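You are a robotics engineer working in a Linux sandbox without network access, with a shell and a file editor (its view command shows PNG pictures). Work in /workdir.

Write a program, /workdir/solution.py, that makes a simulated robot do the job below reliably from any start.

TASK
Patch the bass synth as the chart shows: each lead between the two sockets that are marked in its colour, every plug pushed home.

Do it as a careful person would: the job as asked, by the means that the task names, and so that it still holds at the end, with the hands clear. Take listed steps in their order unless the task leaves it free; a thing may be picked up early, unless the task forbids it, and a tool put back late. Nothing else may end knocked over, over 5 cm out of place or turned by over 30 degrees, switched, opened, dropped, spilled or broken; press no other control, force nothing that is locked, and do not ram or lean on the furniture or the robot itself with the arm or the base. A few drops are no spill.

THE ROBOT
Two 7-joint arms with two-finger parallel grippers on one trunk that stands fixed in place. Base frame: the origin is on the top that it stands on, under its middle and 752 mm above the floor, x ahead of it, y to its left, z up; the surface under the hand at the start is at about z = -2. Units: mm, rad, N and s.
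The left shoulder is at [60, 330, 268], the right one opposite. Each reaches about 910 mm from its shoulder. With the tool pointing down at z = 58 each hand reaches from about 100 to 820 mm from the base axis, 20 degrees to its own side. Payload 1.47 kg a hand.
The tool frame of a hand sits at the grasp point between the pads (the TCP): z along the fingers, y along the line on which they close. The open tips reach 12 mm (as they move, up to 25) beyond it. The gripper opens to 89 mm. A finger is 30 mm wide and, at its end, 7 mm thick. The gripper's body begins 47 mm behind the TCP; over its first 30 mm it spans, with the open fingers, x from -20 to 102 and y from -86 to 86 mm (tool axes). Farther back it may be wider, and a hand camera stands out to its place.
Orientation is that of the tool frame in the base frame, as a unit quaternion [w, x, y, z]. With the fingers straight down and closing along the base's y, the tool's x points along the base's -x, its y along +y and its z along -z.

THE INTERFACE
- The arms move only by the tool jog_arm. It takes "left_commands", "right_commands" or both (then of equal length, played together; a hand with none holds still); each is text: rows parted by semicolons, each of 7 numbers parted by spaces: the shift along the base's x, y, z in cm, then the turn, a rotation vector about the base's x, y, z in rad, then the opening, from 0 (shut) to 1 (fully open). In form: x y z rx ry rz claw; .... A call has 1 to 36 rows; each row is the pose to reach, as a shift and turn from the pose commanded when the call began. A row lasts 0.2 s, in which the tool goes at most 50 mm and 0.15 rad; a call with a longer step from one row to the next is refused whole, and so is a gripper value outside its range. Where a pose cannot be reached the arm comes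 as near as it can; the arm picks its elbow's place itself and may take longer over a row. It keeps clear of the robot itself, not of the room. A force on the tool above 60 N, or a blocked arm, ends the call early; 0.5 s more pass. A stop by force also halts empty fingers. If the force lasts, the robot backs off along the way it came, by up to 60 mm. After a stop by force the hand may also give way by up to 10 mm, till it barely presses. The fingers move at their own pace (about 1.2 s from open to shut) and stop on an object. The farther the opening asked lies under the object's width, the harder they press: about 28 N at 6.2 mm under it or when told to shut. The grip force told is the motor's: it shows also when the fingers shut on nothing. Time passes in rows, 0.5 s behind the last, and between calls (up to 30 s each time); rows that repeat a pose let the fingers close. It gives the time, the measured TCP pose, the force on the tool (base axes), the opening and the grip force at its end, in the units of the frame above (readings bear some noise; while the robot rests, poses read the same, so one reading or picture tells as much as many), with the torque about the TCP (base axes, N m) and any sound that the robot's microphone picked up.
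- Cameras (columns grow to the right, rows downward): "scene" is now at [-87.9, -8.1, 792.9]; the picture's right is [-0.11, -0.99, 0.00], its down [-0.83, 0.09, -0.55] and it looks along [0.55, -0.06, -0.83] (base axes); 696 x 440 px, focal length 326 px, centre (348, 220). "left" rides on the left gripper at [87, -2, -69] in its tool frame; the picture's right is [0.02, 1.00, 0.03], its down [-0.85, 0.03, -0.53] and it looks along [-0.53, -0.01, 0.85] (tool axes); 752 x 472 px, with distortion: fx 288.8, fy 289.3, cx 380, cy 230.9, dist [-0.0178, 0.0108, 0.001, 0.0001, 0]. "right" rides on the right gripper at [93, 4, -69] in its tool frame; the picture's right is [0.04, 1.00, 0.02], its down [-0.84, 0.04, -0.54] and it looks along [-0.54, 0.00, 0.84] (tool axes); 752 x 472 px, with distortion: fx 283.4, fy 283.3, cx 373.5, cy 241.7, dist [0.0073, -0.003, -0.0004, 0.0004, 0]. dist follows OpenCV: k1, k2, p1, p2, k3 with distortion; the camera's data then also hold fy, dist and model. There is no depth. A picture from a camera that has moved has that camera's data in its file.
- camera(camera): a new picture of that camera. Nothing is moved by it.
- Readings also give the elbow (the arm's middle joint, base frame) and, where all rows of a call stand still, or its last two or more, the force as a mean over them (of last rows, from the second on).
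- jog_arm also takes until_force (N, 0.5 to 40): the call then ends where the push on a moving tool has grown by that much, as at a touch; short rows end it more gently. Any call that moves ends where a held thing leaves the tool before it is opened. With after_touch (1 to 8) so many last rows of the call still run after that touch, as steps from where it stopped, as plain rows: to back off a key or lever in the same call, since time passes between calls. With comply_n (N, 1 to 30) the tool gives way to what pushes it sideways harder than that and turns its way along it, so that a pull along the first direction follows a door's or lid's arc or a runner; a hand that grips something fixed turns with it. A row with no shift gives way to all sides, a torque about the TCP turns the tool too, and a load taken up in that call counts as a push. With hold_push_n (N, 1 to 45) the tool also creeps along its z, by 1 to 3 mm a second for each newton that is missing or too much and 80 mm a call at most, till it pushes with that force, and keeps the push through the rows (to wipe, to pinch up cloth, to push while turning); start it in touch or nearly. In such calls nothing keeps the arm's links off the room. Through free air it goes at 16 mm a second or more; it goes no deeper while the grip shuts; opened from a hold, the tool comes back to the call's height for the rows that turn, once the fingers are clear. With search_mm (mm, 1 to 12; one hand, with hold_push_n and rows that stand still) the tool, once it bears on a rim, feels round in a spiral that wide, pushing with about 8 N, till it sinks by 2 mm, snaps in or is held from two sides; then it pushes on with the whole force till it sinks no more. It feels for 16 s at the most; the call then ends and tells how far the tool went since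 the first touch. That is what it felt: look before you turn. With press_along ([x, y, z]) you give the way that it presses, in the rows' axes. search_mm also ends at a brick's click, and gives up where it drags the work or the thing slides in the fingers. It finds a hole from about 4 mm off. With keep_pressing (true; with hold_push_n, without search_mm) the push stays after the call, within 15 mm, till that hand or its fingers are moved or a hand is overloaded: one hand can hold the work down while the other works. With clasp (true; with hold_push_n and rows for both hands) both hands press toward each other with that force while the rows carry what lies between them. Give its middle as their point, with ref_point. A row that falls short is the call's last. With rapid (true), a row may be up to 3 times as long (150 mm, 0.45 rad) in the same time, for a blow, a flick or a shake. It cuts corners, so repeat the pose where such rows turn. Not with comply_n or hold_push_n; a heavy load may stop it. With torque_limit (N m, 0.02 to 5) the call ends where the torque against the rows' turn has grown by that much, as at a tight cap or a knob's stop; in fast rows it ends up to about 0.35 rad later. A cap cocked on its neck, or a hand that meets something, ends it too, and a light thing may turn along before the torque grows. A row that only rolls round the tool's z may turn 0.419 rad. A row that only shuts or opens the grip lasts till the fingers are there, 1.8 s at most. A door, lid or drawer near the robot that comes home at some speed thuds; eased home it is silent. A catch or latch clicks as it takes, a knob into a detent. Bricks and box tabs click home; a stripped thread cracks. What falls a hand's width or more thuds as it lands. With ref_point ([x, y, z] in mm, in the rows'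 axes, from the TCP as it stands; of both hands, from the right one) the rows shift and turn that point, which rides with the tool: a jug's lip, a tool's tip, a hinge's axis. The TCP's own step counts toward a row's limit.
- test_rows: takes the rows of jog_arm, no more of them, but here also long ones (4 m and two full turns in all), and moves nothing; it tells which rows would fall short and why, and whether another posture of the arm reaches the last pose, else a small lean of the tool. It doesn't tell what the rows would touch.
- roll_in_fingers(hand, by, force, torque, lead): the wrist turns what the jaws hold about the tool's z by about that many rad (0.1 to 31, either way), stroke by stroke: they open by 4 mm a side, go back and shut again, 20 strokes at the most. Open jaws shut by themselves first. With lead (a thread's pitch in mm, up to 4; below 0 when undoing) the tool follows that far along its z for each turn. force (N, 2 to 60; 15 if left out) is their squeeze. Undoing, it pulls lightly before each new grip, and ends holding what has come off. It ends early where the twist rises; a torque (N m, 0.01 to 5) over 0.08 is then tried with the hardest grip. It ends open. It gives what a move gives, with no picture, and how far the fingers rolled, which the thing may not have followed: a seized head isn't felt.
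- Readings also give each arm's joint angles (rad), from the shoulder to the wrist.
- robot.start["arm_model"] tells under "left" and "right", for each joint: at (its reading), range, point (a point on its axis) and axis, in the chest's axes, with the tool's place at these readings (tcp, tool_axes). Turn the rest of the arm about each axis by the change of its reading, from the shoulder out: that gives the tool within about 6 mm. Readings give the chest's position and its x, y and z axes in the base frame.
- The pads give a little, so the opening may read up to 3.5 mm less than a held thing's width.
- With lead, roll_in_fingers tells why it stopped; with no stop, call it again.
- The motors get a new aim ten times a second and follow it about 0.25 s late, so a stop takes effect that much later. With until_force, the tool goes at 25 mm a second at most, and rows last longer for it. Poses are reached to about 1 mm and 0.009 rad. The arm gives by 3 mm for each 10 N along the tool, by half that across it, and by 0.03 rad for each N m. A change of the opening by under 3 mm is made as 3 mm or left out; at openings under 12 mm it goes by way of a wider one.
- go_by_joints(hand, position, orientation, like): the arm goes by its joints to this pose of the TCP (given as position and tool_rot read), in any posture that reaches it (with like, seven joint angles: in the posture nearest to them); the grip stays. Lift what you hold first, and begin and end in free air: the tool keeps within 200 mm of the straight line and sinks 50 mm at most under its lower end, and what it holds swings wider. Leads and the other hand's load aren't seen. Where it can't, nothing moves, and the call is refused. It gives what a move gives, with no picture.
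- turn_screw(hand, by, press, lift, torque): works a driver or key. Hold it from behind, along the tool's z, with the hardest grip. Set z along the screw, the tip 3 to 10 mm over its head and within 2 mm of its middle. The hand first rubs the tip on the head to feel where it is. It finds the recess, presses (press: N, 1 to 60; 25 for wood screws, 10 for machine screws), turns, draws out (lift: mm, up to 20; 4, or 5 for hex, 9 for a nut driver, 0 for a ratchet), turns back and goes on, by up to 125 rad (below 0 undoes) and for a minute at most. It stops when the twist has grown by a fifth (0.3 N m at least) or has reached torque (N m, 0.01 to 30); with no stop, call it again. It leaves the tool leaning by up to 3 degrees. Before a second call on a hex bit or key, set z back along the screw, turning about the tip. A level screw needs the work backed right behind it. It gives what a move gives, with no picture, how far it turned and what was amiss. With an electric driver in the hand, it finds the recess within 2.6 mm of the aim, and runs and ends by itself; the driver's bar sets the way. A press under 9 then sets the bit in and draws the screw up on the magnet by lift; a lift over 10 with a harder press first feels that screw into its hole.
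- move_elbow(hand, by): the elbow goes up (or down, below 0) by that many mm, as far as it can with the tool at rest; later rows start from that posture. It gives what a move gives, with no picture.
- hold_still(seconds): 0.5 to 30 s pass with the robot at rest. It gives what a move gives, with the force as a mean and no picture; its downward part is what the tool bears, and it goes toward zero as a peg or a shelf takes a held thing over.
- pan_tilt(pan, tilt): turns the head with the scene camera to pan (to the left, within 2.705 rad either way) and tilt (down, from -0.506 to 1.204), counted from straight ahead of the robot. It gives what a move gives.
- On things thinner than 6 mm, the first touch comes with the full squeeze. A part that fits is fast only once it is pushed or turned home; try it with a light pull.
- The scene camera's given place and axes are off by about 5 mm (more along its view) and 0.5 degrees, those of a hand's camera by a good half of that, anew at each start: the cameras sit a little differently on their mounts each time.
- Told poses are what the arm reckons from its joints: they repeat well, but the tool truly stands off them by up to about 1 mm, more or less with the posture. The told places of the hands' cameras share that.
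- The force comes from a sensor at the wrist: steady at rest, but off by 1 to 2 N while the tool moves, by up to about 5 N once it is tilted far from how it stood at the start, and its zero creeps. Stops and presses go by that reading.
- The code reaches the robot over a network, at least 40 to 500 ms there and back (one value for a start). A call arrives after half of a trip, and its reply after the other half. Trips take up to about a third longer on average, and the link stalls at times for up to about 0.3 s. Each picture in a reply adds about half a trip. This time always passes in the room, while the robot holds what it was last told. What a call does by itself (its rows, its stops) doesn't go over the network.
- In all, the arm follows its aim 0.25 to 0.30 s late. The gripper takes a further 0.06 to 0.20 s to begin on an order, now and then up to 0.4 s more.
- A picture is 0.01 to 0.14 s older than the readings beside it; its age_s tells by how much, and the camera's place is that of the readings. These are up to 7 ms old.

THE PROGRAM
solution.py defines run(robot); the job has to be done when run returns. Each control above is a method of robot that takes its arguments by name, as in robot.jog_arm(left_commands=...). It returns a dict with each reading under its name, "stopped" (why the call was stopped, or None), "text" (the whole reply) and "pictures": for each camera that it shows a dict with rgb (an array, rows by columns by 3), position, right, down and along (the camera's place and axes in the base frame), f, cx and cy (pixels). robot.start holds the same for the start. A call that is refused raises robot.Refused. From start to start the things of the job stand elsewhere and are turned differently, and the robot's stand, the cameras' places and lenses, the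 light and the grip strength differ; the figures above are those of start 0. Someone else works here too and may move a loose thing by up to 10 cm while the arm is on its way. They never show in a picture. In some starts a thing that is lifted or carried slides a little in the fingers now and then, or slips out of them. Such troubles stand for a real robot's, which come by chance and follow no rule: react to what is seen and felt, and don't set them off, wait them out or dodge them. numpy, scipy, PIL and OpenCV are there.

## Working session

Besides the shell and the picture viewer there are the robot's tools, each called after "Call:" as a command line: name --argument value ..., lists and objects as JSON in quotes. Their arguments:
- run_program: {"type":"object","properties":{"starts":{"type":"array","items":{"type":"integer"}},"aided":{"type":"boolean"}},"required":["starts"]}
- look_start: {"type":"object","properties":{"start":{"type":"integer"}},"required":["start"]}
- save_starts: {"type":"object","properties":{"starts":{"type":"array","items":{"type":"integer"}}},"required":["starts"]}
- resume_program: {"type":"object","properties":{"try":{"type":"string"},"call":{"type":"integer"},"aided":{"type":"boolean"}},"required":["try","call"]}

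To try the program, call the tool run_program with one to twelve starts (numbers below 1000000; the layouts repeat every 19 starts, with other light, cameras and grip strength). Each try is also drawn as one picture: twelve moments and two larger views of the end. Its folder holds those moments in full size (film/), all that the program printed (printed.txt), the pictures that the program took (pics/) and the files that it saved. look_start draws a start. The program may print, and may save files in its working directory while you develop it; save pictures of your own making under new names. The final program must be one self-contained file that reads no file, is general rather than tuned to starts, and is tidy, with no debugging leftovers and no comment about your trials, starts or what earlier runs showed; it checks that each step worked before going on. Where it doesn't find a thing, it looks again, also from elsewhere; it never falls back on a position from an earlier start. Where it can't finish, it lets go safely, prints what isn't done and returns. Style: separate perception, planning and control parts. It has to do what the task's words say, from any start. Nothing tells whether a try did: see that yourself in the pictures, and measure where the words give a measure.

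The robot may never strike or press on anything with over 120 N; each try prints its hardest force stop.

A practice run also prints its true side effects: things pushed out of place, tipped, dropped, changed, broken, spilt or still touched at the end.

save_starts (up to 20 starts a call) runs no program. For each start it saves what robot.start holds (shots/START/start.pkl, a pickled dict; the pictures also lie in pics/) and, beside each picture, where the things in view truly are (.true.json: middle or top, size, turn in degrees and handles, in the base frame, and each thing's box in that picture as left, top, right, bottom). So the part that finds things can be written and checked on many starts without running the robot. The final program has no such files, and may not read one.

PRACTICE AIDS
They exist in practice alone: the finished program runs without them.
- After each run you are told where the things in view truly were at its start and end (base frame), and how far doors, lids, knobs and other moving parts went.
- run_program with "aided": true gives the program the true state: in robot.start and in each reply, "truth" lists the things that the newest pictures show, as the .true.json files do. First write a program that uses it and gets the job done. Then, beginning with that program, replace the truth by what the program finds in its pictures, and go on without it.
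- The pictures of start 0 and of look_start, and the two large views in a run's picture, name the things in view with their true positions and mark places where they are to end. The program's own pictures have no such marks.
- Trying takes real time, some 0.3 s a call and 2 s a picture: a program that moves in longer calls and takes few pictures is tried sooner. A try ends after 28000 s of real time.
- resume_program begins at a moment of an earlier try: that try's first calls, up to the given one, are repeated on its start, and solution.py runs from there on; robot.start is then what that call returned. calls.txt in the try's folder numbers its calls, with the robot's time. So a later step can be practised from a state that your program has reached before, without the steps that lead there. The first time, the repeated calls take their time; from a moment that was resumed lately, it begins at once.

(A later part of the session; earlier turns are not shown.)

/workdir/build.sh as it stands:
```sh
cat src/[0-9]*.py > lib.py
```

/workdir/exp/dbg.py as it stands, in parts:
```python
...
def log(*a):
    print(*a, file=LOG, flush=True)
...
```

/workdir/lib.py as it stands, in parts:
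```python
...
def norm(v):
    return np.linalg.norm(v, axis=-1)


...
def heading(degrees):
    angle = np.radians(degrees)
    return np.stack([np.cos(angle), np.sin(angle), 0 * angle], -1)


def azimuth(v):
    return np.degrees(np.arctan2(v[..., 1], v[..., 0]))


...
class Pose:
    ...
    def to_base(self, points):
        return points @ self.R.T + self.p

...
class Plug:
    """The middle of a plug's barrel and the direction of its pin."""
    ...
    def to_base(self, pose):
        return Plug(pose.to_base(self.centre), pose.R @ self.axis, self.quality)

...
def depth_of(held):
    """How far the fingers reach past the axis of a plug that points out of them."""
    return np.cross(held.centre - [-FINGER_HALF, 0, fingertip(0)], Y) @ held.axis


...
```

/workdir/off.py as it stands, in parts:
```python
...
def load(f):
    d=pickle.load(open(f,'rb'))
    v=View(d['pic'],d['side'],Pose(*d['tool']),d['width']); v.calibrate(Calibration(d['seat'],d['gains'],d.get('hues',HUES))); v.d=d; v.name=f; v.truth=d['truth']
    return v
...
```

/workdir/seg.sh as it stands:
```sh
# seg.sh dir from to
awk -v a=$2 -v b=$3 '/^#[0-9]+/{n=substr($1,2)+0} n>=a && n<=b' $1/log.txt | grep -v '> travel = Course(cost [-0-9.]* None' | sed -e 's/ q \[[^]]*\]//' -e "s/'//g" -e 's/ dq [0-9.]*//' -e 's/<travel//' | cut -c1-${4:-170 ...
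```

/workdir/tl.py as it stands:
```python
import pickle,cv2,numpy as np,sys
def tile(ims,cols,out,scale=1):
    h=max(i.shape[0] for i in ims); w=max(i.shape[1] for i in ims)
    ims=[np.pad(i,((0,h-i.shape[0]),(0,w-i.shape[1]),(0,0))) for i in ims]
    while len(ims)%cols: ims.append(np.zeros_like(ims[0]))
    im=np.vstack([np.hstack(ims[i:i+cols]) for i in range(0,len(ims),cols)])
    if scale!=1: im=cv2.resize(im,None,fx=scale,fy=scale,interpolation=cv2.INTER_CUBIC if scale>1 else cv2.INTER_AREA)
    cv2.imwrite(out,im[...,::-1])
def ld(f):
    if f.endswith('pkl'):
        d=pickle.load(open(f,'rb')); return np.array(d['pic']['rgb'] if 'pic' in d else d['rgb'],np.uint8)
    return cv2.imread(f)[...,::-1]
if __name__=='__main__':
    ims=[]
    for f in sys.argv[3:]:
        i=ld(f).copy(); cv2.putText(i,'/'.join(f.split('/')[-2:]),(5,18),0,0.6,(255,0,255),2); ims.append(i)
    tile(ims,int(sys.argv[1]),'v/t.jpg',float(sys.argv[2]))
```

```bash
cd /workdir && cat > t10.py <<'EOF'
import sys,re,numpy as np
for d in sys.argv[1:]:
    print('##',d); L=open(d+'/log.txt').read().split('\n'); taps=[]; cur=None
    for l in L:
        m=re.match(r'#(\d+) [\d.]+ (\w) (\S+) (\[.*?\]) F (\[.*?\])',l)
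        if m and m.group(3)=='press<insert':
            p,f=eval(m.group(4)),eval(m.group(5))
            if cur is None: cur=[m.group(1)+m.group(2),lastp[2]]
            last=(p,f)
        elif m:
            if cur: taps.append((cur[0],cur[1],last[0][2],last[1][2])); cur=None
            lastp=eval(m.group(4))
            if taps and m.group(3)!='insert':
                top=np.median([t[1] for t in taps])-3
                print(taps[0][0],'OK ' if 'let_go' in m.group(3) else 'BAD',' '.join('%.0f%s'%(top-t[2],'(%.0fN)'%t[3] if top-t[2]>3.5 else '') for t in taps)); taps=[]
EOF
python3 t10.py runs/016_*
```

```text
## runs/016_start0
61l BAD 2 -0 12(5N) 0 -0 0 0 -0 2 1
128l OK  12(6N) -0 13(6N)
184r OK  16(6N)
251r BAD 12(6N) 0 0 0 0 0 -0 0 -0 0
315r BAD 11(6N) -0 1 -0 -0 -0 -0 0 -0 -0
381r BAD 12(6N) 0 0 0 0 -0 0 2 0 0
505l BAD 11(6N) 0 -0 -0 -0 -0 11(6N) -0 -0 -0
578l BAD 11(6N) 1 1 0 1 1 1 1 1 1
645l BAD 12(6N) 2 0 0 1 0 2 1 1 0
770r BAD -0 -0 12(5N) -1 -1 -0 -1 -1 -0 1
838r OK  -1 -1 13(6N)
885l BAD 2 -0 0 0 0 -0 1 0 0 0
946l BAD 12(6N) -0 -0 0 -0 0 1 -0 0 -0
1012l BAD 11(5N) -0 -0 -0 -0 -0 -0 0 -0 -0
1176r BAD 11(6N) -0 1 -0 -0 -0 -0 -0 0 -0
1241r BAD 11(7N) -0 1 -0 -0 -0 -0 -0 0 1
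1310r BAD 12(6N) 0 1 0 0 0 0 0 0 0
1437l BAD 11(7N) -0 1 -1 -0 -0 0 -0 -0 -0
1505l BAD 11(6N) -0 1 0 0 -0 0 0 0 0
1571l BAD 11(7N) -0 0 -0 -0 -0 -0 -0 -0 -0
## runs/016_start11
67l BAD -0 -0 10(7N) -0 -0 -0 -0 0 -0 -0
130l OK  0 0 11(8N)
176r BAD 10(7N) -1 1 -0 -0 -0 0 9(10N) -0 10(5N)
256r OK  17(12N)
338r OK  11(7N)
373l BAD 2 2 0 0 0 0 2 0 0 0
438l BAD 0 1 1 7(6N) 1 0 1 1 1 1
505l BAD 1 1 1 7(7N) 1 1 1 1 1 1
624l BAD 0 8(8N) 0 0 0 0 0 0 0 0
687l BAD -0 8(7N) -0 0 -0 0 -0 -0 -0 -0
796l OK  12(7N)
833r OK  1 13(8N)
915r OK  10(6N)
952l OK  10(7N)
1015r OK  11(6N)
1051l OK  11(8N)
1119l OK  0 0 11(8N)
1167r OK  10(7N)
## runs/016_start2
137r OK  18(5N)
170l OK  17(3N)
238l OK  16(3N)
280r OK  2 16(4N)
352r OK  16(4N)
387l BAD 2 0 1 0 0 0 0 1 1 0
447l OK  17(4N)
514r BAD 3 2 1 1 1 1 1 2 1 2
583r OK  18(4N)
617l OK  18(4N)
818l OK  16(5N)
855r OK  1 11(6N)
## runs/016_start4
137r BAD 2 2 0 1 1 0 1 2 1 1
203r BAD 1 9(7N) 1 1 1 1 1 1 1 1
271r BAD 1 1 1 8(7N) 1 1 1 1 1 1
391l BAD 1 13(6N) 0 0 1 0 1 0 0 1
457l BAD 0 14(8N) 0 1 1 0 1 1 0 1
527l BAD 1 13(7N) 1 1 1 1 2 1 1 1
648r BAD 13(6N) 0 0 0 0 -0 0 13(6N) 0 0
720r OK  20(7N)
759l OK  19(8N)
831r BAD 13(7N) 1 1 1 1 1 1 2 1 1
903r OK  18(7N)
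945l BAD 3 3 1 2 1 1 1 1 1 1
1012l BAD 1 2 1 2 2 9(15N) 1 1 1 2
1085l BAD 2 2 2 2 2 3 3 4 3 4(7N)
1241l OK  19(8N)
1280r OK  19(7N)
## runs/016_start5
66l OK  20(7N)
103r OK  20(8N)
168r OK  20(7N)
204l BAD 1 12(7N) 1 1 1 1 1 1 1 1
272l OK  0 14(6N)
348l OK  20(7N)
385r OK  20(8N)
454r OK  19(8N)
492l OK  2 1 0 0 1 1 13(6N)
594r OK  20(6N)
631l OK  19(5N)
698l OK  20(7N)
733r BAD -2 -2 6(8N) -2 -2 -2 -1 5(12N) -1 -1
796r BAD 3 -2 -2 -2 -2 -2 -1 -1 -1 -1
846r OK  2 2 2 2 2 3 1 6(6N) 9(6N) 17(6N)
## runs/016_start8
63l OK  2 0 18(4N)
108r OK  18(4N)
248l OK  1 13(8N)
288r BAD 2 2 0 1 0 0 0 1 0 0
351r OK  1 18(2N)
492r OK  14(5N)
539l OK  17(3N)
599l OK  19(3N)
645r OK  17(1N)
```

```bash
cd /workdir && f(){ sh seg.sh $1 $2 $3 | grep '^#' | sed -e 's/ w 1.*//' -e 's/press<insert/p/' | cut -d' ' -f1,4- | tr -d ',' ; echo; }; f runs/016_start0 884 891; f runs/016_start2 386 393; f runs/016_start2 513 521;  f runs/016_start8 287 300; f runs/016_start4 136 149;  f runs/016_start11 372 385
```

```text
#884 insert [481.9 -26.2 121.8] F [-1.4 0.8 -0.4]
#885 p [482.0 -26.2 120.3] F [-1.4 0.9 -0.2]
#886 p [482.3 -26.2 118.6] F [-1.3 0.8 -0.4]
#887 p [481.9 -26.2 117.2] F [-1.2 0.8 -0.4]
#888 p [481.9 -26.3 117.2] F [-2.6 2.2 3.7]
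#889 insert [482.1 -26.0 121.1] F [-1.0 0.7 -0.6]
#890 insert [485.3 -26.7 121.8] F [-1.3 0.7 -0.4]
#891 p [485.2 -26.7 120.8] F [-1.3 0.6 -0.4]

#386 insert [529.3 91.2 114.5] F [0.9 -0.7 0.3]
#387 p [529.3 91.4 112.1] F [0.6 -1.0 0.4]
#388 p [529.2 91.2 111.0] F [0.5 -1.1 0.2]
#389 p [529.5 91.3 109.3] F [0.4 -1.2 0.2]
#390 p [529.8 91.5 108.9] F [-0.4 0.0 3.3]
#391 p [529.7 91.5 108.8] F [0.5 0.0 3.4]
#392 insert [529.7 91.5 114.7] F [0.5 -0.7 0.3]
#393 insert [532.5 92.1 113.2] F [0.5 -0.7 0.0]

#513 insert [582.1 171.4 113.1] F [0.0 -0.2 0.0]
#514 p [581.7 171.6 110.9] F [0.0 -0.2 0.1]
#515 p [582.1 170.7 108.5] F [-0.1 0.0 0.2]
#516 p [581.9 171.6 107.8] F [0.3 -0.1 0.3]
#517 p [582.6 171.7 107.3] F [0.4 -0.5 2.8]
#518 p [582.5 171.7 107.3] F [0.4 -0.6 2.7]
#519 insert [582.4 171.9 112.2] F [0.0 0.0 0.2]
#520 insert [586.0 171.4 113.0] F [-0.2 -0.1 0.2]
#521 p [585.8 171.6 110.9] F [-0.1 0.0 0.2]

#287 insert [434.6 117.3 120.7] F [0.2 0.8 -0.2]
#288 p [434.5 117.5 118.4] F [0.1 0.9 -0.3]
#289 p [434.6 117.5 116.8] F [0.2 0.5 0.5]
#290 p [434.6 117.5 116.8] F [-0.1 0.2 2.3]
#291 p [435.5 117.0 116.0] F [0.9 0.8 2.3]
#292 p [435.3 117.0 115.9] F [2.6 1.4 1.9]
#293 p [435.6 117.0 115.7] F [1.1 -0.1 4.1]
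#294 p [435.6 117.0 115.7] F [1.2 0.1 4.2]
#295 insert [435.3 116.7 119.5] F [0.1 0.9 -0.3]
#296 insert [438.3 116.6 121.1] F [0.1 0.9 -0.4]
#297 p [438.3 116.7 118.8] F [0.1 0.8 -0.2]
#298 p [438.5 116.5 117.8] F [0.1 0.9 -0.4]
#299 p [438.2 116.7 115.9] F [-0.1 0.9 -0.1]
#300 p [438.2 116.8 115.9] F [-0.9 -0.4 3.5]

#136 insert [511.3 3.9 121.1] F [0.0 -0.2 0.3]
#137 p [511.4 3.8 120.1] F [0.1 -0.2 0.3]
#138 p [511.3 3.7 117.9] F [0.0 -0.1 0.1]
#139 p [511.6 3.8 116.5] F [0.6 -0.3 1.7]
#140 p [511.9 3.7 116.0] F [0.5 -1.0 3.7]
#141 p [511.9 3.7 116.0] F [0.5 -1.1 3.6]
#142 insert [511.6 3.6 120.6] F [-0.2 0.2 -0.1]
#143 insert [515.1 3.0 121.6] F [0.0 -0.1 -0.1]
#144 p [515.0 3.1 119.3] F [0.1 0.1 0.2]
#145 p [515.2 3.2 118.3] F [-0.1 0.0 0.4]
#146 p [515.2 3.2 117.2] F [0.1 -0.2 0.4]
#147 p [515.1 3.4 116.7] F [-1.0 -1.1 3.2]
#148 p [515.1 3.4 116.7] F [-1.1 -1.0 3.3]
#149 insert [515.5 3.5 121.7] F [0.1 -0.1 0.5]

#372 insert [404.9 -233.1 109.5] F [-0.3 0.2 1.2]
#373 p [404.9 -232.9 108.6] F [-0.4 0.2 1.1]
#374 p [404.9 -233.0 106.5] F [-0.4 0.3 1.1]
#375 p [405.4 -233.0 105.6] F [1.5 0.2 2.9]
#376 p [405.4 -233.1 105.6] F [0.6 1.5 5.5]
#377 insert [404.6 -233.6 109.7] F [-0.3 0.5 1.0]
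#378 insert [408.7 -232.4 109.8] F [-0.3 0.4 0.9]
#379 p [408.6 -232.5 108.5] F [-0.1 0.3 1.0]
#380 p [408.6 -232.6 106.6] F [-0.2 0.3 1.1]
#381 p [408.6 -232.8 106.2] F [-0.7 1.0 3.2]
#382 p [408.4 -232.7 105.8] F [-1.1 0.7 3.5]
#383 p [408.3 -232.8 105.7] F [-1.5 1.4 5.2]
#384 insert [408.7 -232.8 110.3] F [-0.2 0.2 1.3]
#385 insert [401.7 -231.8 110.2] F [-0.1 0.3 1.0]
```

```bash
cd /workdir && cat > t11.py <<'EOF'
import sys,re,numpy as np,cv2
P=[];H=[]
for d in sys.argv[1:]:
    L=open(d+'/log.txt').read().split('\n'); taps=[]; cur=None; fresh=False
    for l in L:
        m=re.match(r'#(\d+) [\d.]+ (\w) (\S+) (\[.*?\]) F (\[.*?\])',l)
        if m and m.group(3)=='press<insert':
            p,f=eval(m.group(4)),eval(m.group(5))
            if cur is None: cur=[]; f0=np.array(lastf)
            cur.append(p+list(f-f0))
        elif m:
            if cur: taps.append(np.array(cur)); cur=None
            lastf=eval(m.group(5))
            if 'until_force' in l and m.group(3)=='insert': nom=np.array(eval(m.group(4)))
            if taps and m.group(3)!='insert':
                z=np.array([t[-1,2] for t in taps]); flat=np.percentile(z,75) if len(z)>4 else nom[2]-8
                k=z.argmin()
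                if flat-z[k]>5:
                    hole=taps[k][-1,:2]; H.append([*(hole-nom[:2]),flat-nom[2]+8,len(taps)]); 
                    if len(z)>1:
                      for t in taps:
                        s=t[t[:,2]>flat-0.3]; s=s[-1] if len(s) else t[0]
                        P.append([*(s[:2]-hole),flat-t[-1,2],*t[-1,3:]])
                taps=[]
P=np.array(P); r=np.hypot(P[:,0],P[:,1]); np.set_printoptions(precision=1,suppress=True,linewidth=200)
for a in np.arange(0,6,.5):
    s=(r>=a)&(r<a+.5); print(a,np.sort(P[s,2]))
H=np.array(H); print(np.sort(H[:,0])); print(np.sort(H[:,1])); print(np.sort(H[H[:,3]>4,2]))
EOF
python3 t11.py runs/016_*
```

```text
0.0 [ 6.3  6.3  7.1  9.9 11.4 11.8 12.8 13.3]
0.5 [ 5.1  7.5  7.9 10.4 10.9 11.  11.1 11.1 11.3 11.3 11.4 11.4 11.5 11.5 11.5 11.5 11.7 12.  12.3 12.5 12.8 12.9 18.3]
1.0 [ 0.5  0.7  1.1  1.7  8.2  8.6 10.3 10.3 11.2 11.6 12.7 13.1 17.8]
1.5 [-0.1  1.2 11.7 15.4]
2.0 [ 0.2  0.8  0.9  1.4  1.5  1.6  1.6  1.6  1.8  4.3  7.4 11.2 12.9]
2.5 [-0.3 -0.1  0.2  0.2  0.2  0.2  0.3  0.4  0.4  0.4  0.4  0.4  0.5  0.5  0.6  0.7  0.9  1.   1.1  1.2  1.3  1.3  1.3  1.4  1.5  1.7 10.1 11.2 12.8 13.7]
3.0 [-1.4 -0.2 -0.2 -0.1 -0.  -0.  -0.   0.   0.   0.   0.   0.   0.   0.1  0.1  0.1  0.1  0.1  0.2  0.2  0.2  0.2  0.2  0.2  0.2  0.2  0.2  0.2  0.2  0.3  0.3  0.3  0.3  0.4  0.4  0.4  0.5  0.5  0.5
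  0.9  1.1  1.1  1.4  1.8]
3.5 [-0.4 -0.1 -0.1 -0.  -0.  -0.  -0.   0.   0.   0.   0.   0.   0.   0.   0.   0.   0.   0.   0.   0.   0.1  0.1  0.1  0.1  0.1  0.1  0.1  0.1  0.2  0.2  0.2  0.2  0.2  0.2  0.2  0.2  0.3  0.3  0.3
  0.4  0.4  0.6  1.2  1.4  9.6]
4.0 [-0.2 -0.1 -0.1 -0.1 -0.1 -0.1 -0.1 -0.1 -0.  -0.  -0.   0.   0.   0.   0.   0.   0.   0.   0.   0.   0.1  0.1  0.1  0.2  0.2  0.2  0.2  0.2]
4.5 [-0.2 -0.1 -0.1 -0.1 -0.  -0.   0.1  0.1  0.2  0.4  0.6  1. ]
5.0 [-0.4 -0.  -0.  -0.   0.   0.1  0.1  6.7]
5.5 [-0.6 -0.1 -0.1  0.   0.   0.1  0.1  0.1  0.2  0.2  0.3  0.3  0.4]
[-2.4 -2.3 -1.6 -1.2 -1.2 -1.  -0.9 -0.4 -0.2 -0.2  0.   0.1  0.3  0.5  0.5  0.5  0.6  0.6  0.7  0.7  0.7  0.7  0.7  0.8  0.9  1.   1.   1.   1.   1.2  1.2  1.3  1.3  1.4  1.4  1.5  1.6  1.8  1.8
  2.   2.   2.   2.1  2.1  2.2  2.2  2.2  2.2  2.3  2.3  2.4  2.5  2.5  2.5  2.5  2.6  2.6  2.6  2.6  2.7  2.9  2.9  3.3  3.4  3.8  3.8  3.9  4.1  4.1  4.3  4.3  4.4  4.6  4.8  5.   5.   5.2  6.
  7.4  7.8  8.3 10. ]
[-1.9 -1.9 -1.6 -1.3 -1.3 -1.2 -1.2 -1.2 -1.1 -1.1 -1.  -1.  -1.  -0.9 -0.8 -0.7 -0.7 -0.6 -0.6 -0.6 -0.6 -0.6 -0.5 -0.5 -0.5 -0.5 -0.5 -0.5 -0.5 -0.5 -0.4 -0.4 -0.4 -0.3 -0.3 -0.3 -0.3 -0.2 -0.2
 -0.1 -0.1 -0.1 -0.1 -0.1 -0.1 -0.1 -0.1  0.   0.   0.   0.   0.   0.   0.1  0.1  0.1  0.1  0.1  0.1  0.1  0.2  0.2  0.3  0.3  0.3  0.3  0.3  0.3  0.3  0.3  0.4  0.5  0.5  0.5  0.5  0.6  0.7  0.8
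  0.8  0.9  1.   1.3]
[-1.3 -1.3 -1.2 -1.  -0.8 -0.8 -0.7 -0.5 -0.5 -0.4 -0.3 -0.2 -0.2 -0.2 -0.2 -0.1 -0.   0.   0.   0.1  0.1  0.1  0.2  0.2  0.2  0.3  0.4  0.4  0.4  0.5  0.6  0.7  0.8  0.9  1.8]
```

```bash
cd /workdir && cat > t12.py <<'EOF'
from off import *
import re
rows=[]
for d in sys.argv[1:]:
    L=open(d+'/log.txt').read().split('\n'); taps=[]; cur=None
    for l in L:
        if re.search(r'pic \S+_insert',l): pic=l.split()[1]
        m=re.match(r'#(\d+) [\d.]+ (\w) (\S+) (\[.*?\]) F (\[.*?\])',l)
        if m and m.group(3)=='press<insert':
            cur=(cur or [])+[eval(m.group(4))]
        elif m:
            if cur: taps.append(np.array(cur)); cur=None
            if 'until_force' in l and m.group(3)=='insert': nom=np.array(eval(m.group(4)))
            if taps and m.group(3)!='insert':
                z=np.array([t[-1,2] for t in taps]); k=z.argmin(); n=len(taps); off=taps[k][-1]-nom; deep=nom[2]-8-z[k]; taps=[]
                x=pickle.load(open(f'{d}/{pic}.pkl','rb')); tool=Pose(*x['tool']); s=x['synth'][2]
                held=Plug(*x['held']); p=held.to_base(tool); back=heading(azimuth(tool.R[:,0]))
                T=[t for t in x['truth'] if 'plug' in t['name'] and norm(np.array(t['centre'])-p.centre)<40]
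                if not T or deep<5: continue
                t=min(T,key=lambda t:norm(np.array(t['centre'])-p.centre)); e=np.array(t['centre'])-(p.centre+9*s*p.axis)
                rows.append((off@back,t.get('tilt',0),e@back,deep,np.degrees(np.arctan2(held.axis[2],held.axis[0])),depth_of(held)))
R=np.array(sorted(rows))
for r in np.array_split(R,len(R)//2): print(*[np.array2string(x) for x in r])
EOF
python3 t12.py runs/016_*
```

```text
[-10.    9.    5.6   8.6  60.2   2.2] [-6.  21.  -4.6 16.3 60.1 14.5]
[-5.2  3.   3.  13.9 56.1  8.9] [-5.   7.   1.2  9.9 55.9  2.4]
[-4.3  1.   0.1 15.4 60.1  5.5] [-4.2  3.   3.5 13.3 56.1  8.3]
[-4.1  1.   1.9 18.3 60.1  2.2] [-3.9  3.   0.4 13.6 59.8  5.9]
[-3.9  2.   2.6 13.  56.1  8.7] [-3.8  3.   2.6 12.7 56.  10.7]
[-3.3  2.   1.6 10.3 55.8 10.1] [-2.9  1.   0.5 18.9 60.2  5.9]
[-2.7  4.  -0.4 13.7 60.2  5.8] [-2.6  1.   3.5 11.  55.8  9.3]
[-2.6  2.  -0.3 16.1 56.1 11. ] [-2.6  2.   0.1 18.8 59.9  5.5]
[-2.6  1.  -0.5 17.3 59.9  6. ] [-2.6  1.   1.3 18.8 55.9 10.3]
[-2.5  2.   2.2 11.3 55.8  9.9] [-2.5  1.   3.  19.5 56.3  8.8]
[-2.5  0.   2.2 12.3 56.2  9.7] [-2.5  3.   1.1 10.3 59.8  5.6]
[-2.3  1.  -0.8 16.7 60.   5.4] [-2.3  2.   2.1 15.7 55.9 10.5]
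[-2.2  1.   1.1 16.7 55.8 11.6] [-2.2  1.   0.9 17.6 55.9 10.6]
[-2.2  2.  -0.5 19.5 56.1  5.8] [-2.1  3.   0.5 10.  59.5  5.8]
[-2.1  1.  -0.6 13.3 55.7 11.1] [-2.   1.  -0.3 19.  60.1  5.7]
[-1.9  1.   0.8 17.9 60.2  5.3] [-1.8  1.   1.9 19.2 56.1 12.1]
[-1.7  0.   1.6 13.3 55.9 10.4] [-1.6  1.  -0.2 17.5 59.9  5.4]
[-1.4  3.   1.2 11.3 59.8  4.5] [-1.4  3.   1.5 11.6 59.8  4.1]
[-1.3  0.   0.4 19.3 56.1 12. ] [-1.3  2.  -0.2 10.1 60.   5.9]
[-1.1  1.   0.6  9.7 55.7 11.8] [-1.1  2.  -0.4 19.2 55.7 10.9]
[-1.   2.   1.2 16.1 59.7  5.2] [-1.   1.   0.9 11.  55.7 11.3]
[-0.9  1.   1.3 11.6 55.7  8.1] [-0.8  3.   0.4 17.4 60.   5.6]
[-0.8  1.   0.8 11.8 55.7  8.3] [-0.8  0.   1.1 20.  56.2 10.4]
[-0.7  1.  -1.4 19.7 59.8  6.7] [-0.7  0.   2.5 10.7 55.7  7.5]
[-0.7  1.   1.1 11.2 55.7 11.6] [-0.6  1.   0.8 19.2 55.9  3.9]
[-0.6  0.   0.6 19.  55.8 11.3] [-0.5  0.   0.8 19.2 56.2 10.8]
[-0.5  1.   1.3 11.7 55.7 11.6] [-0.3  1.   0.1 15.6 59.9  5.7]
[-0.1  1.   0.1 11.3 60.2  5.9] [-0.1  1.   1.4 10.9 55.9  3.2]
[ 0.2  1.   0.1 10.3 55.8 11.7] [ 0.2  1.   0.9 10.8 56.2 10.7]
[ 0.4  1.   1.2 12.9 56.2 10.8] [ 1.1  0.  -0.3 11.  56.   7.4]
[ 1.1  1.   0.3 17.8 56.4  3.3] [ 1.1  1.  -0.1 10.3 55.7  4.8]
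[ 1.2  1.   0.4 12.1 56.  11.7] [ 1.6  1.   0.7 11.8 56.  11.9]
[ 2.3  1.   0.3 10.8 56.   6.8] [ 2.4  5.   1.2  7.6 60.1  6. ]
```

```bash
cd /workdir && sh seg.sh runs/016_start2 38 70 200; echo; sh seg.sh runs/016_start8 143 168 200
```

```text
#38 64.4 r pick_up [474.1, -180.0, 20.4] F [-0.4, -0.1, 0.4] w 28.0 M [0.0, 0.0, 0.02]  {until_force: 3} [stopped in row 16 (right hand): FORCE]
#39 65.2 r pick_up [472.9, -180.5, 21.4] F [0.1, 0.1, -0.2] w 28.0   
#40 66.6 r grip<pinch<close_on [473.9, -180.3, 21.1] F [0.1, 0.3, 0.0] w 12.9   
#41 72.2 r pick_up [471.9, -180.0, 146.3] F [0.0, 0.3, -0.4] w 12.9  {until_force: 4.0} 
#42 95.9 r glide [471.9, -179.6, 698.9] F [0.0, -0.1, -0.7] w 12.9  {until_force: 4.0} 
#43 104.3 r dangle [520.4, 7.4, 697.7] F [-0.4, -0.3, -0.7] w 12.9  {until_force: 4.0} 
#44 110.0 l swing<hand_over [422.7, 98.9, 382.4] F [0.7, 0.1, -0.1] w 88.9  
   > travel = Course(cost 0.4 177.92 z [ 0.5 -0.2 -0.8])
   pic v0045_watch 110.0
#46 111.6 l watch<hand_over [405.8, -1.9, 383.0] F [0.7, 0.2, -0.3] w 88.9   
   pic v0047_watch 111.6
   > hanging [530.   23.9 299.2] = Plug([538.2  19.4 277.8] [-0.09, 0.04, -0.99] q0.86)
#48 113.3 l watch<hand_over [422.4, 98.1, 382.1] F [0.7, 0.0, -0.5] w 88.9   
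   pic v0049_watch 113.3
   > hanging [530.   23.9 299.2] = Plug([538.5  19.4 277.9] [-0.09, 0.03, -1.0] q0.86)
#50 115.4 l catch<hand_over [480.9, 21.8, 292.6] F [0.7, 0.1, -0.2] w 50.0   
#51 117.8 l catch<hand_over [525.5, 19.1, 292.9] F [0.4, 0.1, -0.2] w 50.0   
   pic v0052_catch 117.8
   > shifted [-1.4  0.6] q1.00
#53 119.4 l catch<hand_over [531.3, 19.2, 292.9] F [0.5, -0.2, -0.2] w 50.0   
   pic v0054_catch 119.4
   > shifted [-2.1 -1.2] q0.99
#55 121.1 l catch<hand_over [539.0, 19.3, 292.2] F [0.6, 0.3, 0.0] w 50.0   
   pic v0056_catch 121.1
   > shifted [-2.6 -0.4] q0.99
#57 122.9 l grip<pinch<close_on [539.0, 19.2, 292.2] F [0.6, 0.3, 0.0] w 13.3   
   pic v0058_catch 122.9
   > shifted [ 0.4 -0.2] q0.92
#59 136.3 r glide [590.8, -202.1, 488.8] F [-0.7, 0.3, -0.6] w 12.9  {until_force: 4.0} 
#60 139.6 l glide [548.2, 10.3, 344.6] F [1.6, -2.3, -0.6] w 13.3 M [0.27, 0.19, 0.01]  {until_force: 4.0} [stopped in row 6 (left hand): FORCE]
   pic v0061_ease 139.6
   pic v0062_ease 139.6
#64 141.7 l glide [542.7, 14.3, 315.6] F [2.1, -4.1, 0.0] w 13.3 other [589.6, -196.1, 489.1] [-1.9, 4.5, -0.9]  {until_force: 4.0} 
   !! travel the lead has caught on something
   !! next_step the lead has caught on something
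#65 142.8 r glide [589.6, -200.5, 488.0] F [-2.8, 6.9, -1.4] w 12.9 other [542.5, 13.4, 315.7] [3.5, -6.9, 0.0]  {until_force: 4.0} 
#66 145.3 l glide [547.4, 5.2, 346.3] F [1.7, -3.3, -0.5] w 13.3 M [0.4, 0.2, 0.03] other [589.3, -196.1, 488.4] [-1.2, 3.0, -0.4]  {until_force: 4.0} [stopped in row 4 (left hand): FORCE]
   pic v0067_ease 145.3
   pic v0068_ease 145.3
#70 147.7 l glide [543.2, 10.6, 321.7] F [1.7, -2.8, -0.1] w 13.3 M [0.33, 0.2, -0.01] other [588.4, -191.4, 487.6] [-1.2, 2.7, -0.8]  {until_force: 4.0} [stopped in row 2 (left hand): FORCE]
   pic v0071_ease 147.7
   pic v0072_ease 147.7
   !! travel the lead has caught on something
   !! next_step the lead has caught on something

#144 301.9 l grip<pick_up [454.0, 482.1, 242.7] F [-0.1, -0.1, 0.3] w 55.6   
#145 304.3 l swing<pick_up [613.0, 389.9, 150.6] F [0.1, 0.2, 0.6] w 55.6  
   > travel = Course(cost 1.5 Grasp(Plug([613.4 374.8   6. ] [0.04, -1.0, 0.0] q0.96) lean 60 roll 0) z [ 0.  -0.9 -0.5])
#146 308.3 l pick_up [612.7, 389.6, 69.9] F [0.0, -0.5, 0.0] w 55.6  {until_force: 4.0} 
   pic v0147_pick_up 308.3
   > again = Plug([613.9 375.1   6. ] [0.03, -1.0, 0.0] q0.99)
#148 310.3 l grip<pick_up [612.7, 389.8, 69.8] F [-0.2, -0.2, 0.4] w 27.6   
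#149 311.9 l pick_up [613.3, 391.0, 40.3] F [0.2, -0.2, 1.0] w 27.6   
#150 315.8 l pick_up [613.5, 390.1, 24.9] F [-0.1, -0.3, 1.4] w 27.6 M [0.07, 0.1, 0.02]  {until_force: 3} [stopped in row 16 (left hand): FORCE]
#151 316.8 l pick_up [613.4, 390.4, 25.8] F [0.1, -0.4, 0.6] w 27.6   
#152 318.4 l grip<pinch<close_on [613.4, 390.4, 25.5] F [-0.1, -0.1, 0.8] w 13.3   
#153 324.2 l pick_up [612.8, 389.3, 150.4] F [0.2, -0.5, 0.2] w 13.3  {until_force: 4.0} 
#154 350.1 l glide [612.7, 389.5, 705.0] F [0.1, -0.2, 0.1] w 13.3  {until_force: 4.0} 
#155 365.1 l dangle [515.2, 46.8, 704.9] F [0.1, -0.4, 0.0] w 13.3  {until_force: 4.0} 
#156 367.9 r grip<hand_over [319.4, -480.4, 339.9] F [-0.1, 0.3, 0.2] w 88.9   
#157 372.6 r swing<hand_over [534.7, -51.1, 387.3] F [-0.1, 0.3, -0.1] w 88.9  
   > travel = Course(cost 3.8 261.74 z [-0.1  0.6 -0.8])
   pic v0158_watch 372.6
#159 374.7 r watch<hand_over [431.5, -52.8, 387.0] F [-0.2, 0.5, -0.1] w 88.9   
   pic v0160_watch 374.7
   > hanging [480.   66.7 303.9] = Plug([468.   73.1 297. ] [0.05, 0.06, -1.0] q0.93)
#161 376.9 r watch<hand_over [535.3, -51.8, 387.4] F [-0.1, 0.6, 0.3] w 88.9   
   pic v0162_watch 376.9
   > hanging [480.   66.7 303.9] = Plug([467.8  72.5 297. ] [0.04, 0.06, -1.0] q0.93)
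#163 379.1 r catch<hand_over [458.1, 12.9, 308.9] F [-0.1, 0.2, 0.4] w 49.7   
#164 381.7 r catch<hand_over [465.3, 58.0, 309.8] F [-0.2, 0.4, -0.1] w 49.7   
   pic v0165_catch 381.7
   > shifted [ 0.4 -0.1] q1.00
#166 384.0 r grip<pinch<close_on [465.3, 58.0, 309.9] F [-0.3, 0.3, -0.1] w 13.3   
   pic v0167_catch 384.0
   > shifted [0.2 0.3] q0.96
#168 387.6 l glide [544.0, 70.7, 671.9] F [0.0, -0.6, 0.7] w 13.3  {until_force: 4.0} 
```

```bash
cd /workdir && sh seg.sh runs/016_start8 169 180 200; d=runs/016_start2; e=runs/016_start8; python3 tl.py 3 0.7 $d/v0052_catch.pkl $d/v0056_catch.pkl $d/v0058_catch.pkl $d/v0061_ease.pkl $d/v0062_ease.pkl $d/v0063*png $e/v0170_ease.pkl $e/v0171_ease.pkl $e/v0172*png
```

```text
#169 393.2 l glide [602.7, 116.6, 603.2] F [0.2, -0.2, 0.3] w 13.3  {until_force: 4.0} 
#170 397.4 l glide [631.1, 139.8, 570.0] F [0.0, -0.2, 0.5] w 13.3  {until_force: 4.0} 
#171 403.4 r glide [424.2, 64.5, 297.5] F [1.1, 0.8, 0.5] w 13.3 other [590.0, 146.2, 556.5] [-0.8, -0.9, -0.9]  {until_force: 4.0} 
#172 404.9 r glide [426.4, 63.7, 294.3] F [1.5, 0.9, 0.9] w 13.3 M [-0.07, 0.18, -0.1] other [589.3, 144.8, 550.3] [-1.0, -0.6, -0.6]  {until_force: 4.0} [stopped in row 4 (left hand): FORCE]
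   pic v0173_ease 404.9
   pic v0174_ease 404.9
#176 408.1 r glide [409.4, 69.7, 318.4] F [2.1, 1.2, 1.4] w 13.3 other [573.3, 151.3, 574.9] [-2.3, -1.0, -1.5]  {until_force: 4.0} 
   !! travel the lead has caught on something
   !! next_step the lead has caught on something
#177 412.1 l glide [559.5, 206.5, 572.8] F [-2.5, -1.7, -1.7] w 13.3 M [-0.11, 0.16, 0.03] other [411.2, 70.6, 320.2] [2.5, 1.9, 1.5]  {until_force: 4.0} [stopped in row 4 (left hand): FORCE]
   pic v0178_ease 412.1
   pic v0179_ease 412.1Traceback (most recent call last):
  File "/workdir/tl.py", line 16, in <module>
    i=ld(f).copy(); cv2.putText(i,'/'.join(f.split('/')[-2:]),(5,18),0,0.6,(255,0,255),2); ims.append(i)
      ~~^^^
  File "/workdir/tl.py", line 11, in ld
    d=pickle.load(open(f,'rb')); return np.array(d['pic']['rgb'] if 'pic' in d else d['rgb'],np.uint8)
                  ~~~~^^^^^^^^
FileNotFoundError: [Errno 2] No such file or directory: 'runs/016_start8/v0170_ease.pkl'
```

View /workdir/v/t.jpg

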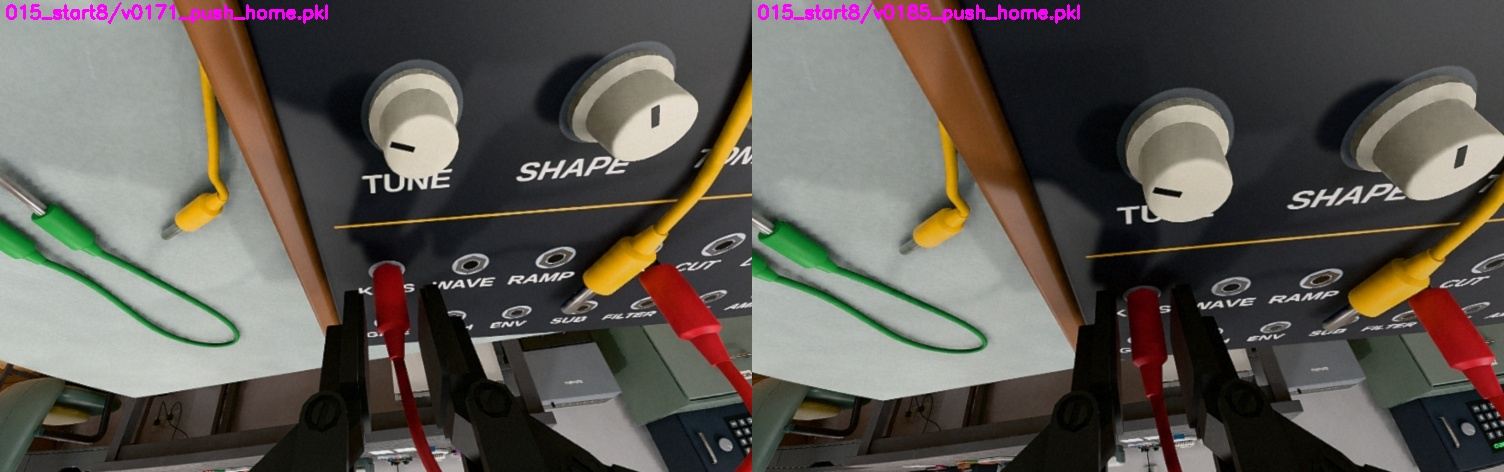

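```bash
cd /workdir && d=runs/016_start2; e=runs/016_start8; python3 tl.py 3 0.7 $d/v0052_catch.pkl $d/v0056_catch.pkl $d/v0058_catch.pkl $d/v0061_ease.pkl $d/v0062_ease.pkl $d/v0063*png $e/v0173_ease.pkl $e/v0174_ease.pkl $e/v0175*png
```

```text
(no output)
```

View /workdir/v/t.jpg

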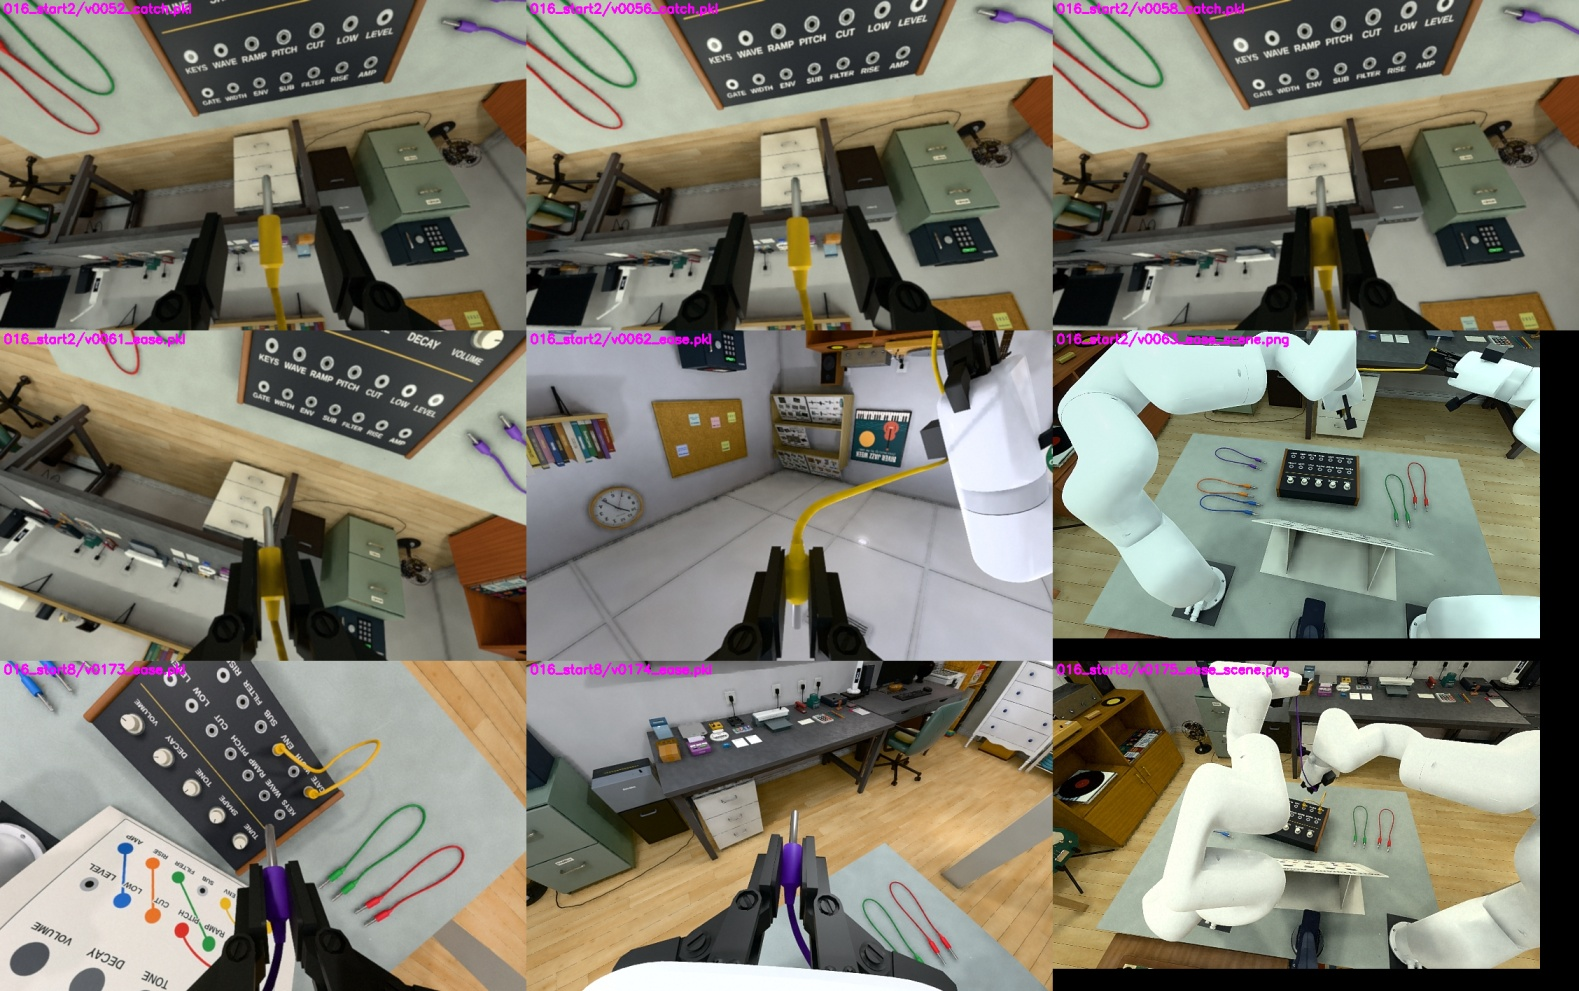

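```bash
cd /workdir && for s in 2 5 8; do grep -n 'stopped' runs/016_start$s/log.txt | grep -v FORCE | cut -c1-330 | head -4; done; grep -n 'hanging\|!! next\|Grasp\|dangle' runs/016_start2/log.txt | tail -62 | awk 'NR%13<6' | cut -c1-150
```

```text
343:#259 517.9 l press<push_home [593.9, 96.9, 82.7] F [1.1, -0.7, -0.3] w 13.3 M [0.09, 0.02, 0.06]   ['stopped in row 2 (left hand): the force on the tool passed its limit at 60 N (the readings are from after the stop); the commanded pose is now the measured one']
347:#263 522.2 l press<push_home [593.4, 96.8, 82.8] F [0.7, -0.2, 0.0] w 13.3 M [0.08, 0.06, 0.04]   ['stopped in row 2 (left hand): the force on the tool passed its limit at 60 N (the readings are from after the stop); the commanded pose is now the measured one']
401:#309 601.4 r press<push_home [542.1, 17.2, 82.3] F [-0.8, -0.1, 1.0] w 12.9 M [-0.16, 0.15, 0.1]   ['stopped in row 2 (right hand): the force on the tool passed its limit at 68 N (the readings are from after the stop); the commanded pose is now the measured one']
487:#374 750.7 r press<push_home [589.8, 133.3, 82.3] F [0.0, 0.6, 0.8] w 13.3 M [-0.05, -0.03, 0.01]   ['stopped in row 2 (right hand): the force on the tool passed its limit at 60 N (the readings are from after the stop); the commanded pose is now the measured one']
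258:#192 409.6 r press<push_home [572.0, -112.6, 92.2] F [0.2, 0.2, 1.2] w 14.5 M [0.02, 0.09, -0.03]   ['stopped in row 2 (right hand): the force on the tool passed its limit at 60 N (the readings are from after the stop); the commanded pose is now the measured one']
799:#630 1457.3 l press<push_home [451.7, 154.0, 91.4] F [0.3, 0.5, 2.0] w 13.6 M [0.01, 0.07, -0.02]   ['heard: snap', 'stopped in row 2 (left hand): the force on the tool passed its limit at 60 N (the readings are from after the stop); the commanded pose is now the measured one']
443:   > hanging [530.   90.  299.2] = Plug([517.1  91.  286.9] [0.02, 0.08, -1.0] q0.95)
446:   > hanging [530.   90.  299.2] = Plug([517.   91.1 286.9] [0.02, 0.08, -1.0] q0.95)
560:   !! next_step the plug did not find its hole
618:   > travel = Course(cost 0.9 Grasp(Plug([380.  283.6   2.7] [-0.01, -1.0, 0.0] q0.94) lean 60 roll 0) q [-0.6  0.   0.1  2.5  0.9  1.4 -2.6] z [-
630:#496 978.6 l dangle [557.2, 42.9, 683.8] F [0.8, -0.9, -0.4] w 13.3  {'until_force': 4.0} 
854:#679 1324.9 l dangle [507.8, 25.8, 688.2] F [2.6, -1.1, 0.3] w 13.3  {'until_force': 4.0} 
862:#685 1350.1 l dangle [515.3, -85.9, 687.9] F [2.4, -1.5, 0.2] w 13.3  {'until_force': 4.0} 
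868:   > hanging [497.2 -54.  299.2] = Plug([555.9 -40.  310. ] [-0.27, -0.11, -0.96] q0.34)
871:   > hanging [497.2 -54.  299.2] = Plug([557.7 -40.  310.2] [-0.39, -0.08, -0.92] q0.33)
874:   > hanging [497.2 -54.  299.2] = Plug([561.5 -40.2 309.4] [-0.57, -0.06, -0.82] q0.32)
877:   > hanging [497.2 -54.  299.2] = Plug([560.5 -40.6 309.4] [-0.47, 0.0, -0.88] q0.32)
901:   > hanging [497.2 -54.  299.2] = Plug([559.7 -40.  309.2] [-0.32, 0.0, -0.95] q0.33)
904:   > hanging [497.2 -54.  299.2] = Plug([555.1 -40.2 310.7] [-0.27, -0.12, -0.96] q0.35)
908:   !! next_step no plug hangs under the hand
911:#717 1383.2 l dangle [515.3, -85.6, 688.2] F [2.2, -1.6, 0.3] w 13.3  {'until_force': 4.0} 
917:   > hanging [497.2 -54.  299.2] = Plug([556.4 -40.1 310.3] [-0.27, -0.11, -0.96] q0.34)
920:   > hanging [497.2 -54.  299.2] = Plug([556.7 -40.  310.2] [-0.27, -0.12, -0.96] q0.35)
944:   > hanging [497.2 -54.  299.2] = Plug([559.7 -39.  309.2] [-0.24, -0.08, -0.97] q0.33)
947:   > hanging [497.2 -54.  299.2] = Plug([556.5 -40.  310.3] [-0.27, -0.11, -0.96] q0.34)
950:   > hanging [497.2 -54.  299.2] = Plug([557.5 -40.5 310.2] [-0.35, -0.05, -0.94] q0.34)
953:   > hanging [497.2 -54.  299.2] = Plug([556.7 -40.  310.2] [-0.24, -0.08, -0.97] q0.34)
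957:   !! next_step no plug hangs under the hand
960:#749 1416.4 l dangle [515.1, -85.7, 688.0] F [2.6, -1.2, 0.0] w 13.3  {'until_force': 4.0} 
987:   > hanging [497.2 -54.  299.2] = Plug([564.4 -39.4 308.5] [-0.69, -0.08, -0.71] q0.31)
990:   > hanging [497.2 -54.  299.2] = Plug([555.  -40.1 310.9] [-0.29, -0.08, -0.95] q0.34)
993:   > hanging [497.2 -54.  299.2] = Plug([557.6 -39.6 310. ] [-0.27, -0.1, -0.96] q0.34)
996:   > hanging [497.2 -54.  299.2] = Plug([556.7 -39.7 310.3] [-0.27, -0.11, -0.96] q0.34)
999:   > hanging [497.2 -54.  299.2] = Plug([558.  -39.7 309.8] [-0.27, -0.11, -0.96] q0.34)
1002:   > hanging [497.2 -54.  299.2] = Plug([558.2 -39.8 309.7] [-0.29, -0.07, -0.96] q0.34)
```

```bash
cd /workdir && sh seg.sh runs/016_start8 606 634 120 | sed -e 's/ w [12].*//'; grep -n 'gap_under' runs/016_start8/log.txt | tail -8
```

```text
#606 1429.7 l press<insert [448.2, 154.0, 98.3] F [2.9, -0.2, 1.8]
#607 1430.9 l press<insert [448.3, 154.1, 96.2] F [1.8, 0.0, 3.3]
#608 1431.8 l insert [448.2, 154.1, 96.2] F [1.7, -0.3, 1.0]
#609 1433.0 l grip<let_go<insert [447.9, 154.0, 95.9] F [0.4, -0.5, 0.5]
#610 1434.5 l take_hold<push_home [452.8, 153.2, 103.9] F [0.2, -0.1, -0.2]
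   pic v0611_take_hold 1434.5
   > shifted [ 2.  -0.3] q0.99
   > gap_under  [0 3] = 11.01
#612 1436.5 l grip<take_hold<push_home [453.0, 153.2, 104.1] F [0.4, 0.0, -0.1]
#613 1437.7 l press<push_home [453.0, 153.1, 102.9] F [-4.1, 2.6, 9.0]
#614 1438.9 l press<push_home [453.1, 153.4, 98.7] F [-1.9, 1.8, 8.3]
#615 1440.1 l press<push_home [453.0, 153.3, 97.5] F [-3.9, 3.8, 17.2]
#616 1441.3 l press<push_home [453.1, 153.5, 96.5] F [-4.5, 2.7, 23.5]
#617 1442.5 l press<push_home [453.0, 153.5, 96.4] F [-6.0, 3.3, 31.5]
#618 1444.1 l push_home [452.9, 153.4, 96.9] F [0.2, 0.4, 2.7]
#619 1445.5 l grip<let_go<push_home [452.9, 153.4, 96.8] F [0.3, -0.1, 0.1]
   pic v0620_push_home 1445.5
   > shifted [-3.6  0.4] q1.00
   > gap_under  [0 3] = 5.44
#621 1447.1 l take_hold<push_home [453.0, 152.8, 103.1] F [0.5, -0.3, -0.1]
   pic v0622_take_hold 1447.1
   > shifted [-3.5  0.4] q1.00
   > gap_under  [0 3] = 5.48
#623 1448.6 l take_hold<push_home [453.0, 153.1, 97.6] F [0.9, -0.3, 0.7]
#624 1450.2 l grip<take_hold<push_home [452.8, 153.3, 97.4] F [0.4, -0.2, 0.5]
#625 1451.4 l press<push_home [453.3, 153.4, 96.7] F [-3.4, 3.0, 9.2]
#626 1452.6 l press<push_home [453.1, 153.4, 96.7] F [-4.2, 3.9, 17.2]
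#627 1453.8 l press<push_home [453.0, 153.6, 96.5] F [-5.8, 3.6, 26.0]
#628 1455.0 l press<push_home [452.7, 153.7, 96.1] F [-5.7, 4.6, 33.8]
#629 1456.2 l press<push_home [452.7, 154.0, 95.4] F [-7.5, 4.1, 40.9]
#630 1457.3 l press<push_home [451.7, 154.0, 91.4] F [0.3, 0.5, 2.0]
#631 1458.5 l press<push_home [451.9, 154.0, 90.6] F [-3.3, 3.0, 12.5]
#632 1459.7 l press<push_home [451.8, 154.0, 90.5] F [-6.4, 3.0, 24.0]
#633 1460.9 l press<push_home [451.6, 154.1, 90.4] F [-6.7, 4.2, 32.6]
#634 1462.1 l press<push_home [451.4, 154.2, 90.3] F [-6.9, 3.7, 42.6]
951:   > gap_under  [0 3] = 3.38
961:   > gap_under  [0 3] = 3.71
965:   > gap_under  [0 3] = 2.95
980:   > gap_under  [0 3] = 3.47
995:   > gap_under  [0 3] = 2.66
1008:   > gap_under  [0 3] = 4.16
1012:   > gap_under  [0 3] = 2.99
1028:   > gap_under  [0 3] = 3.02
```

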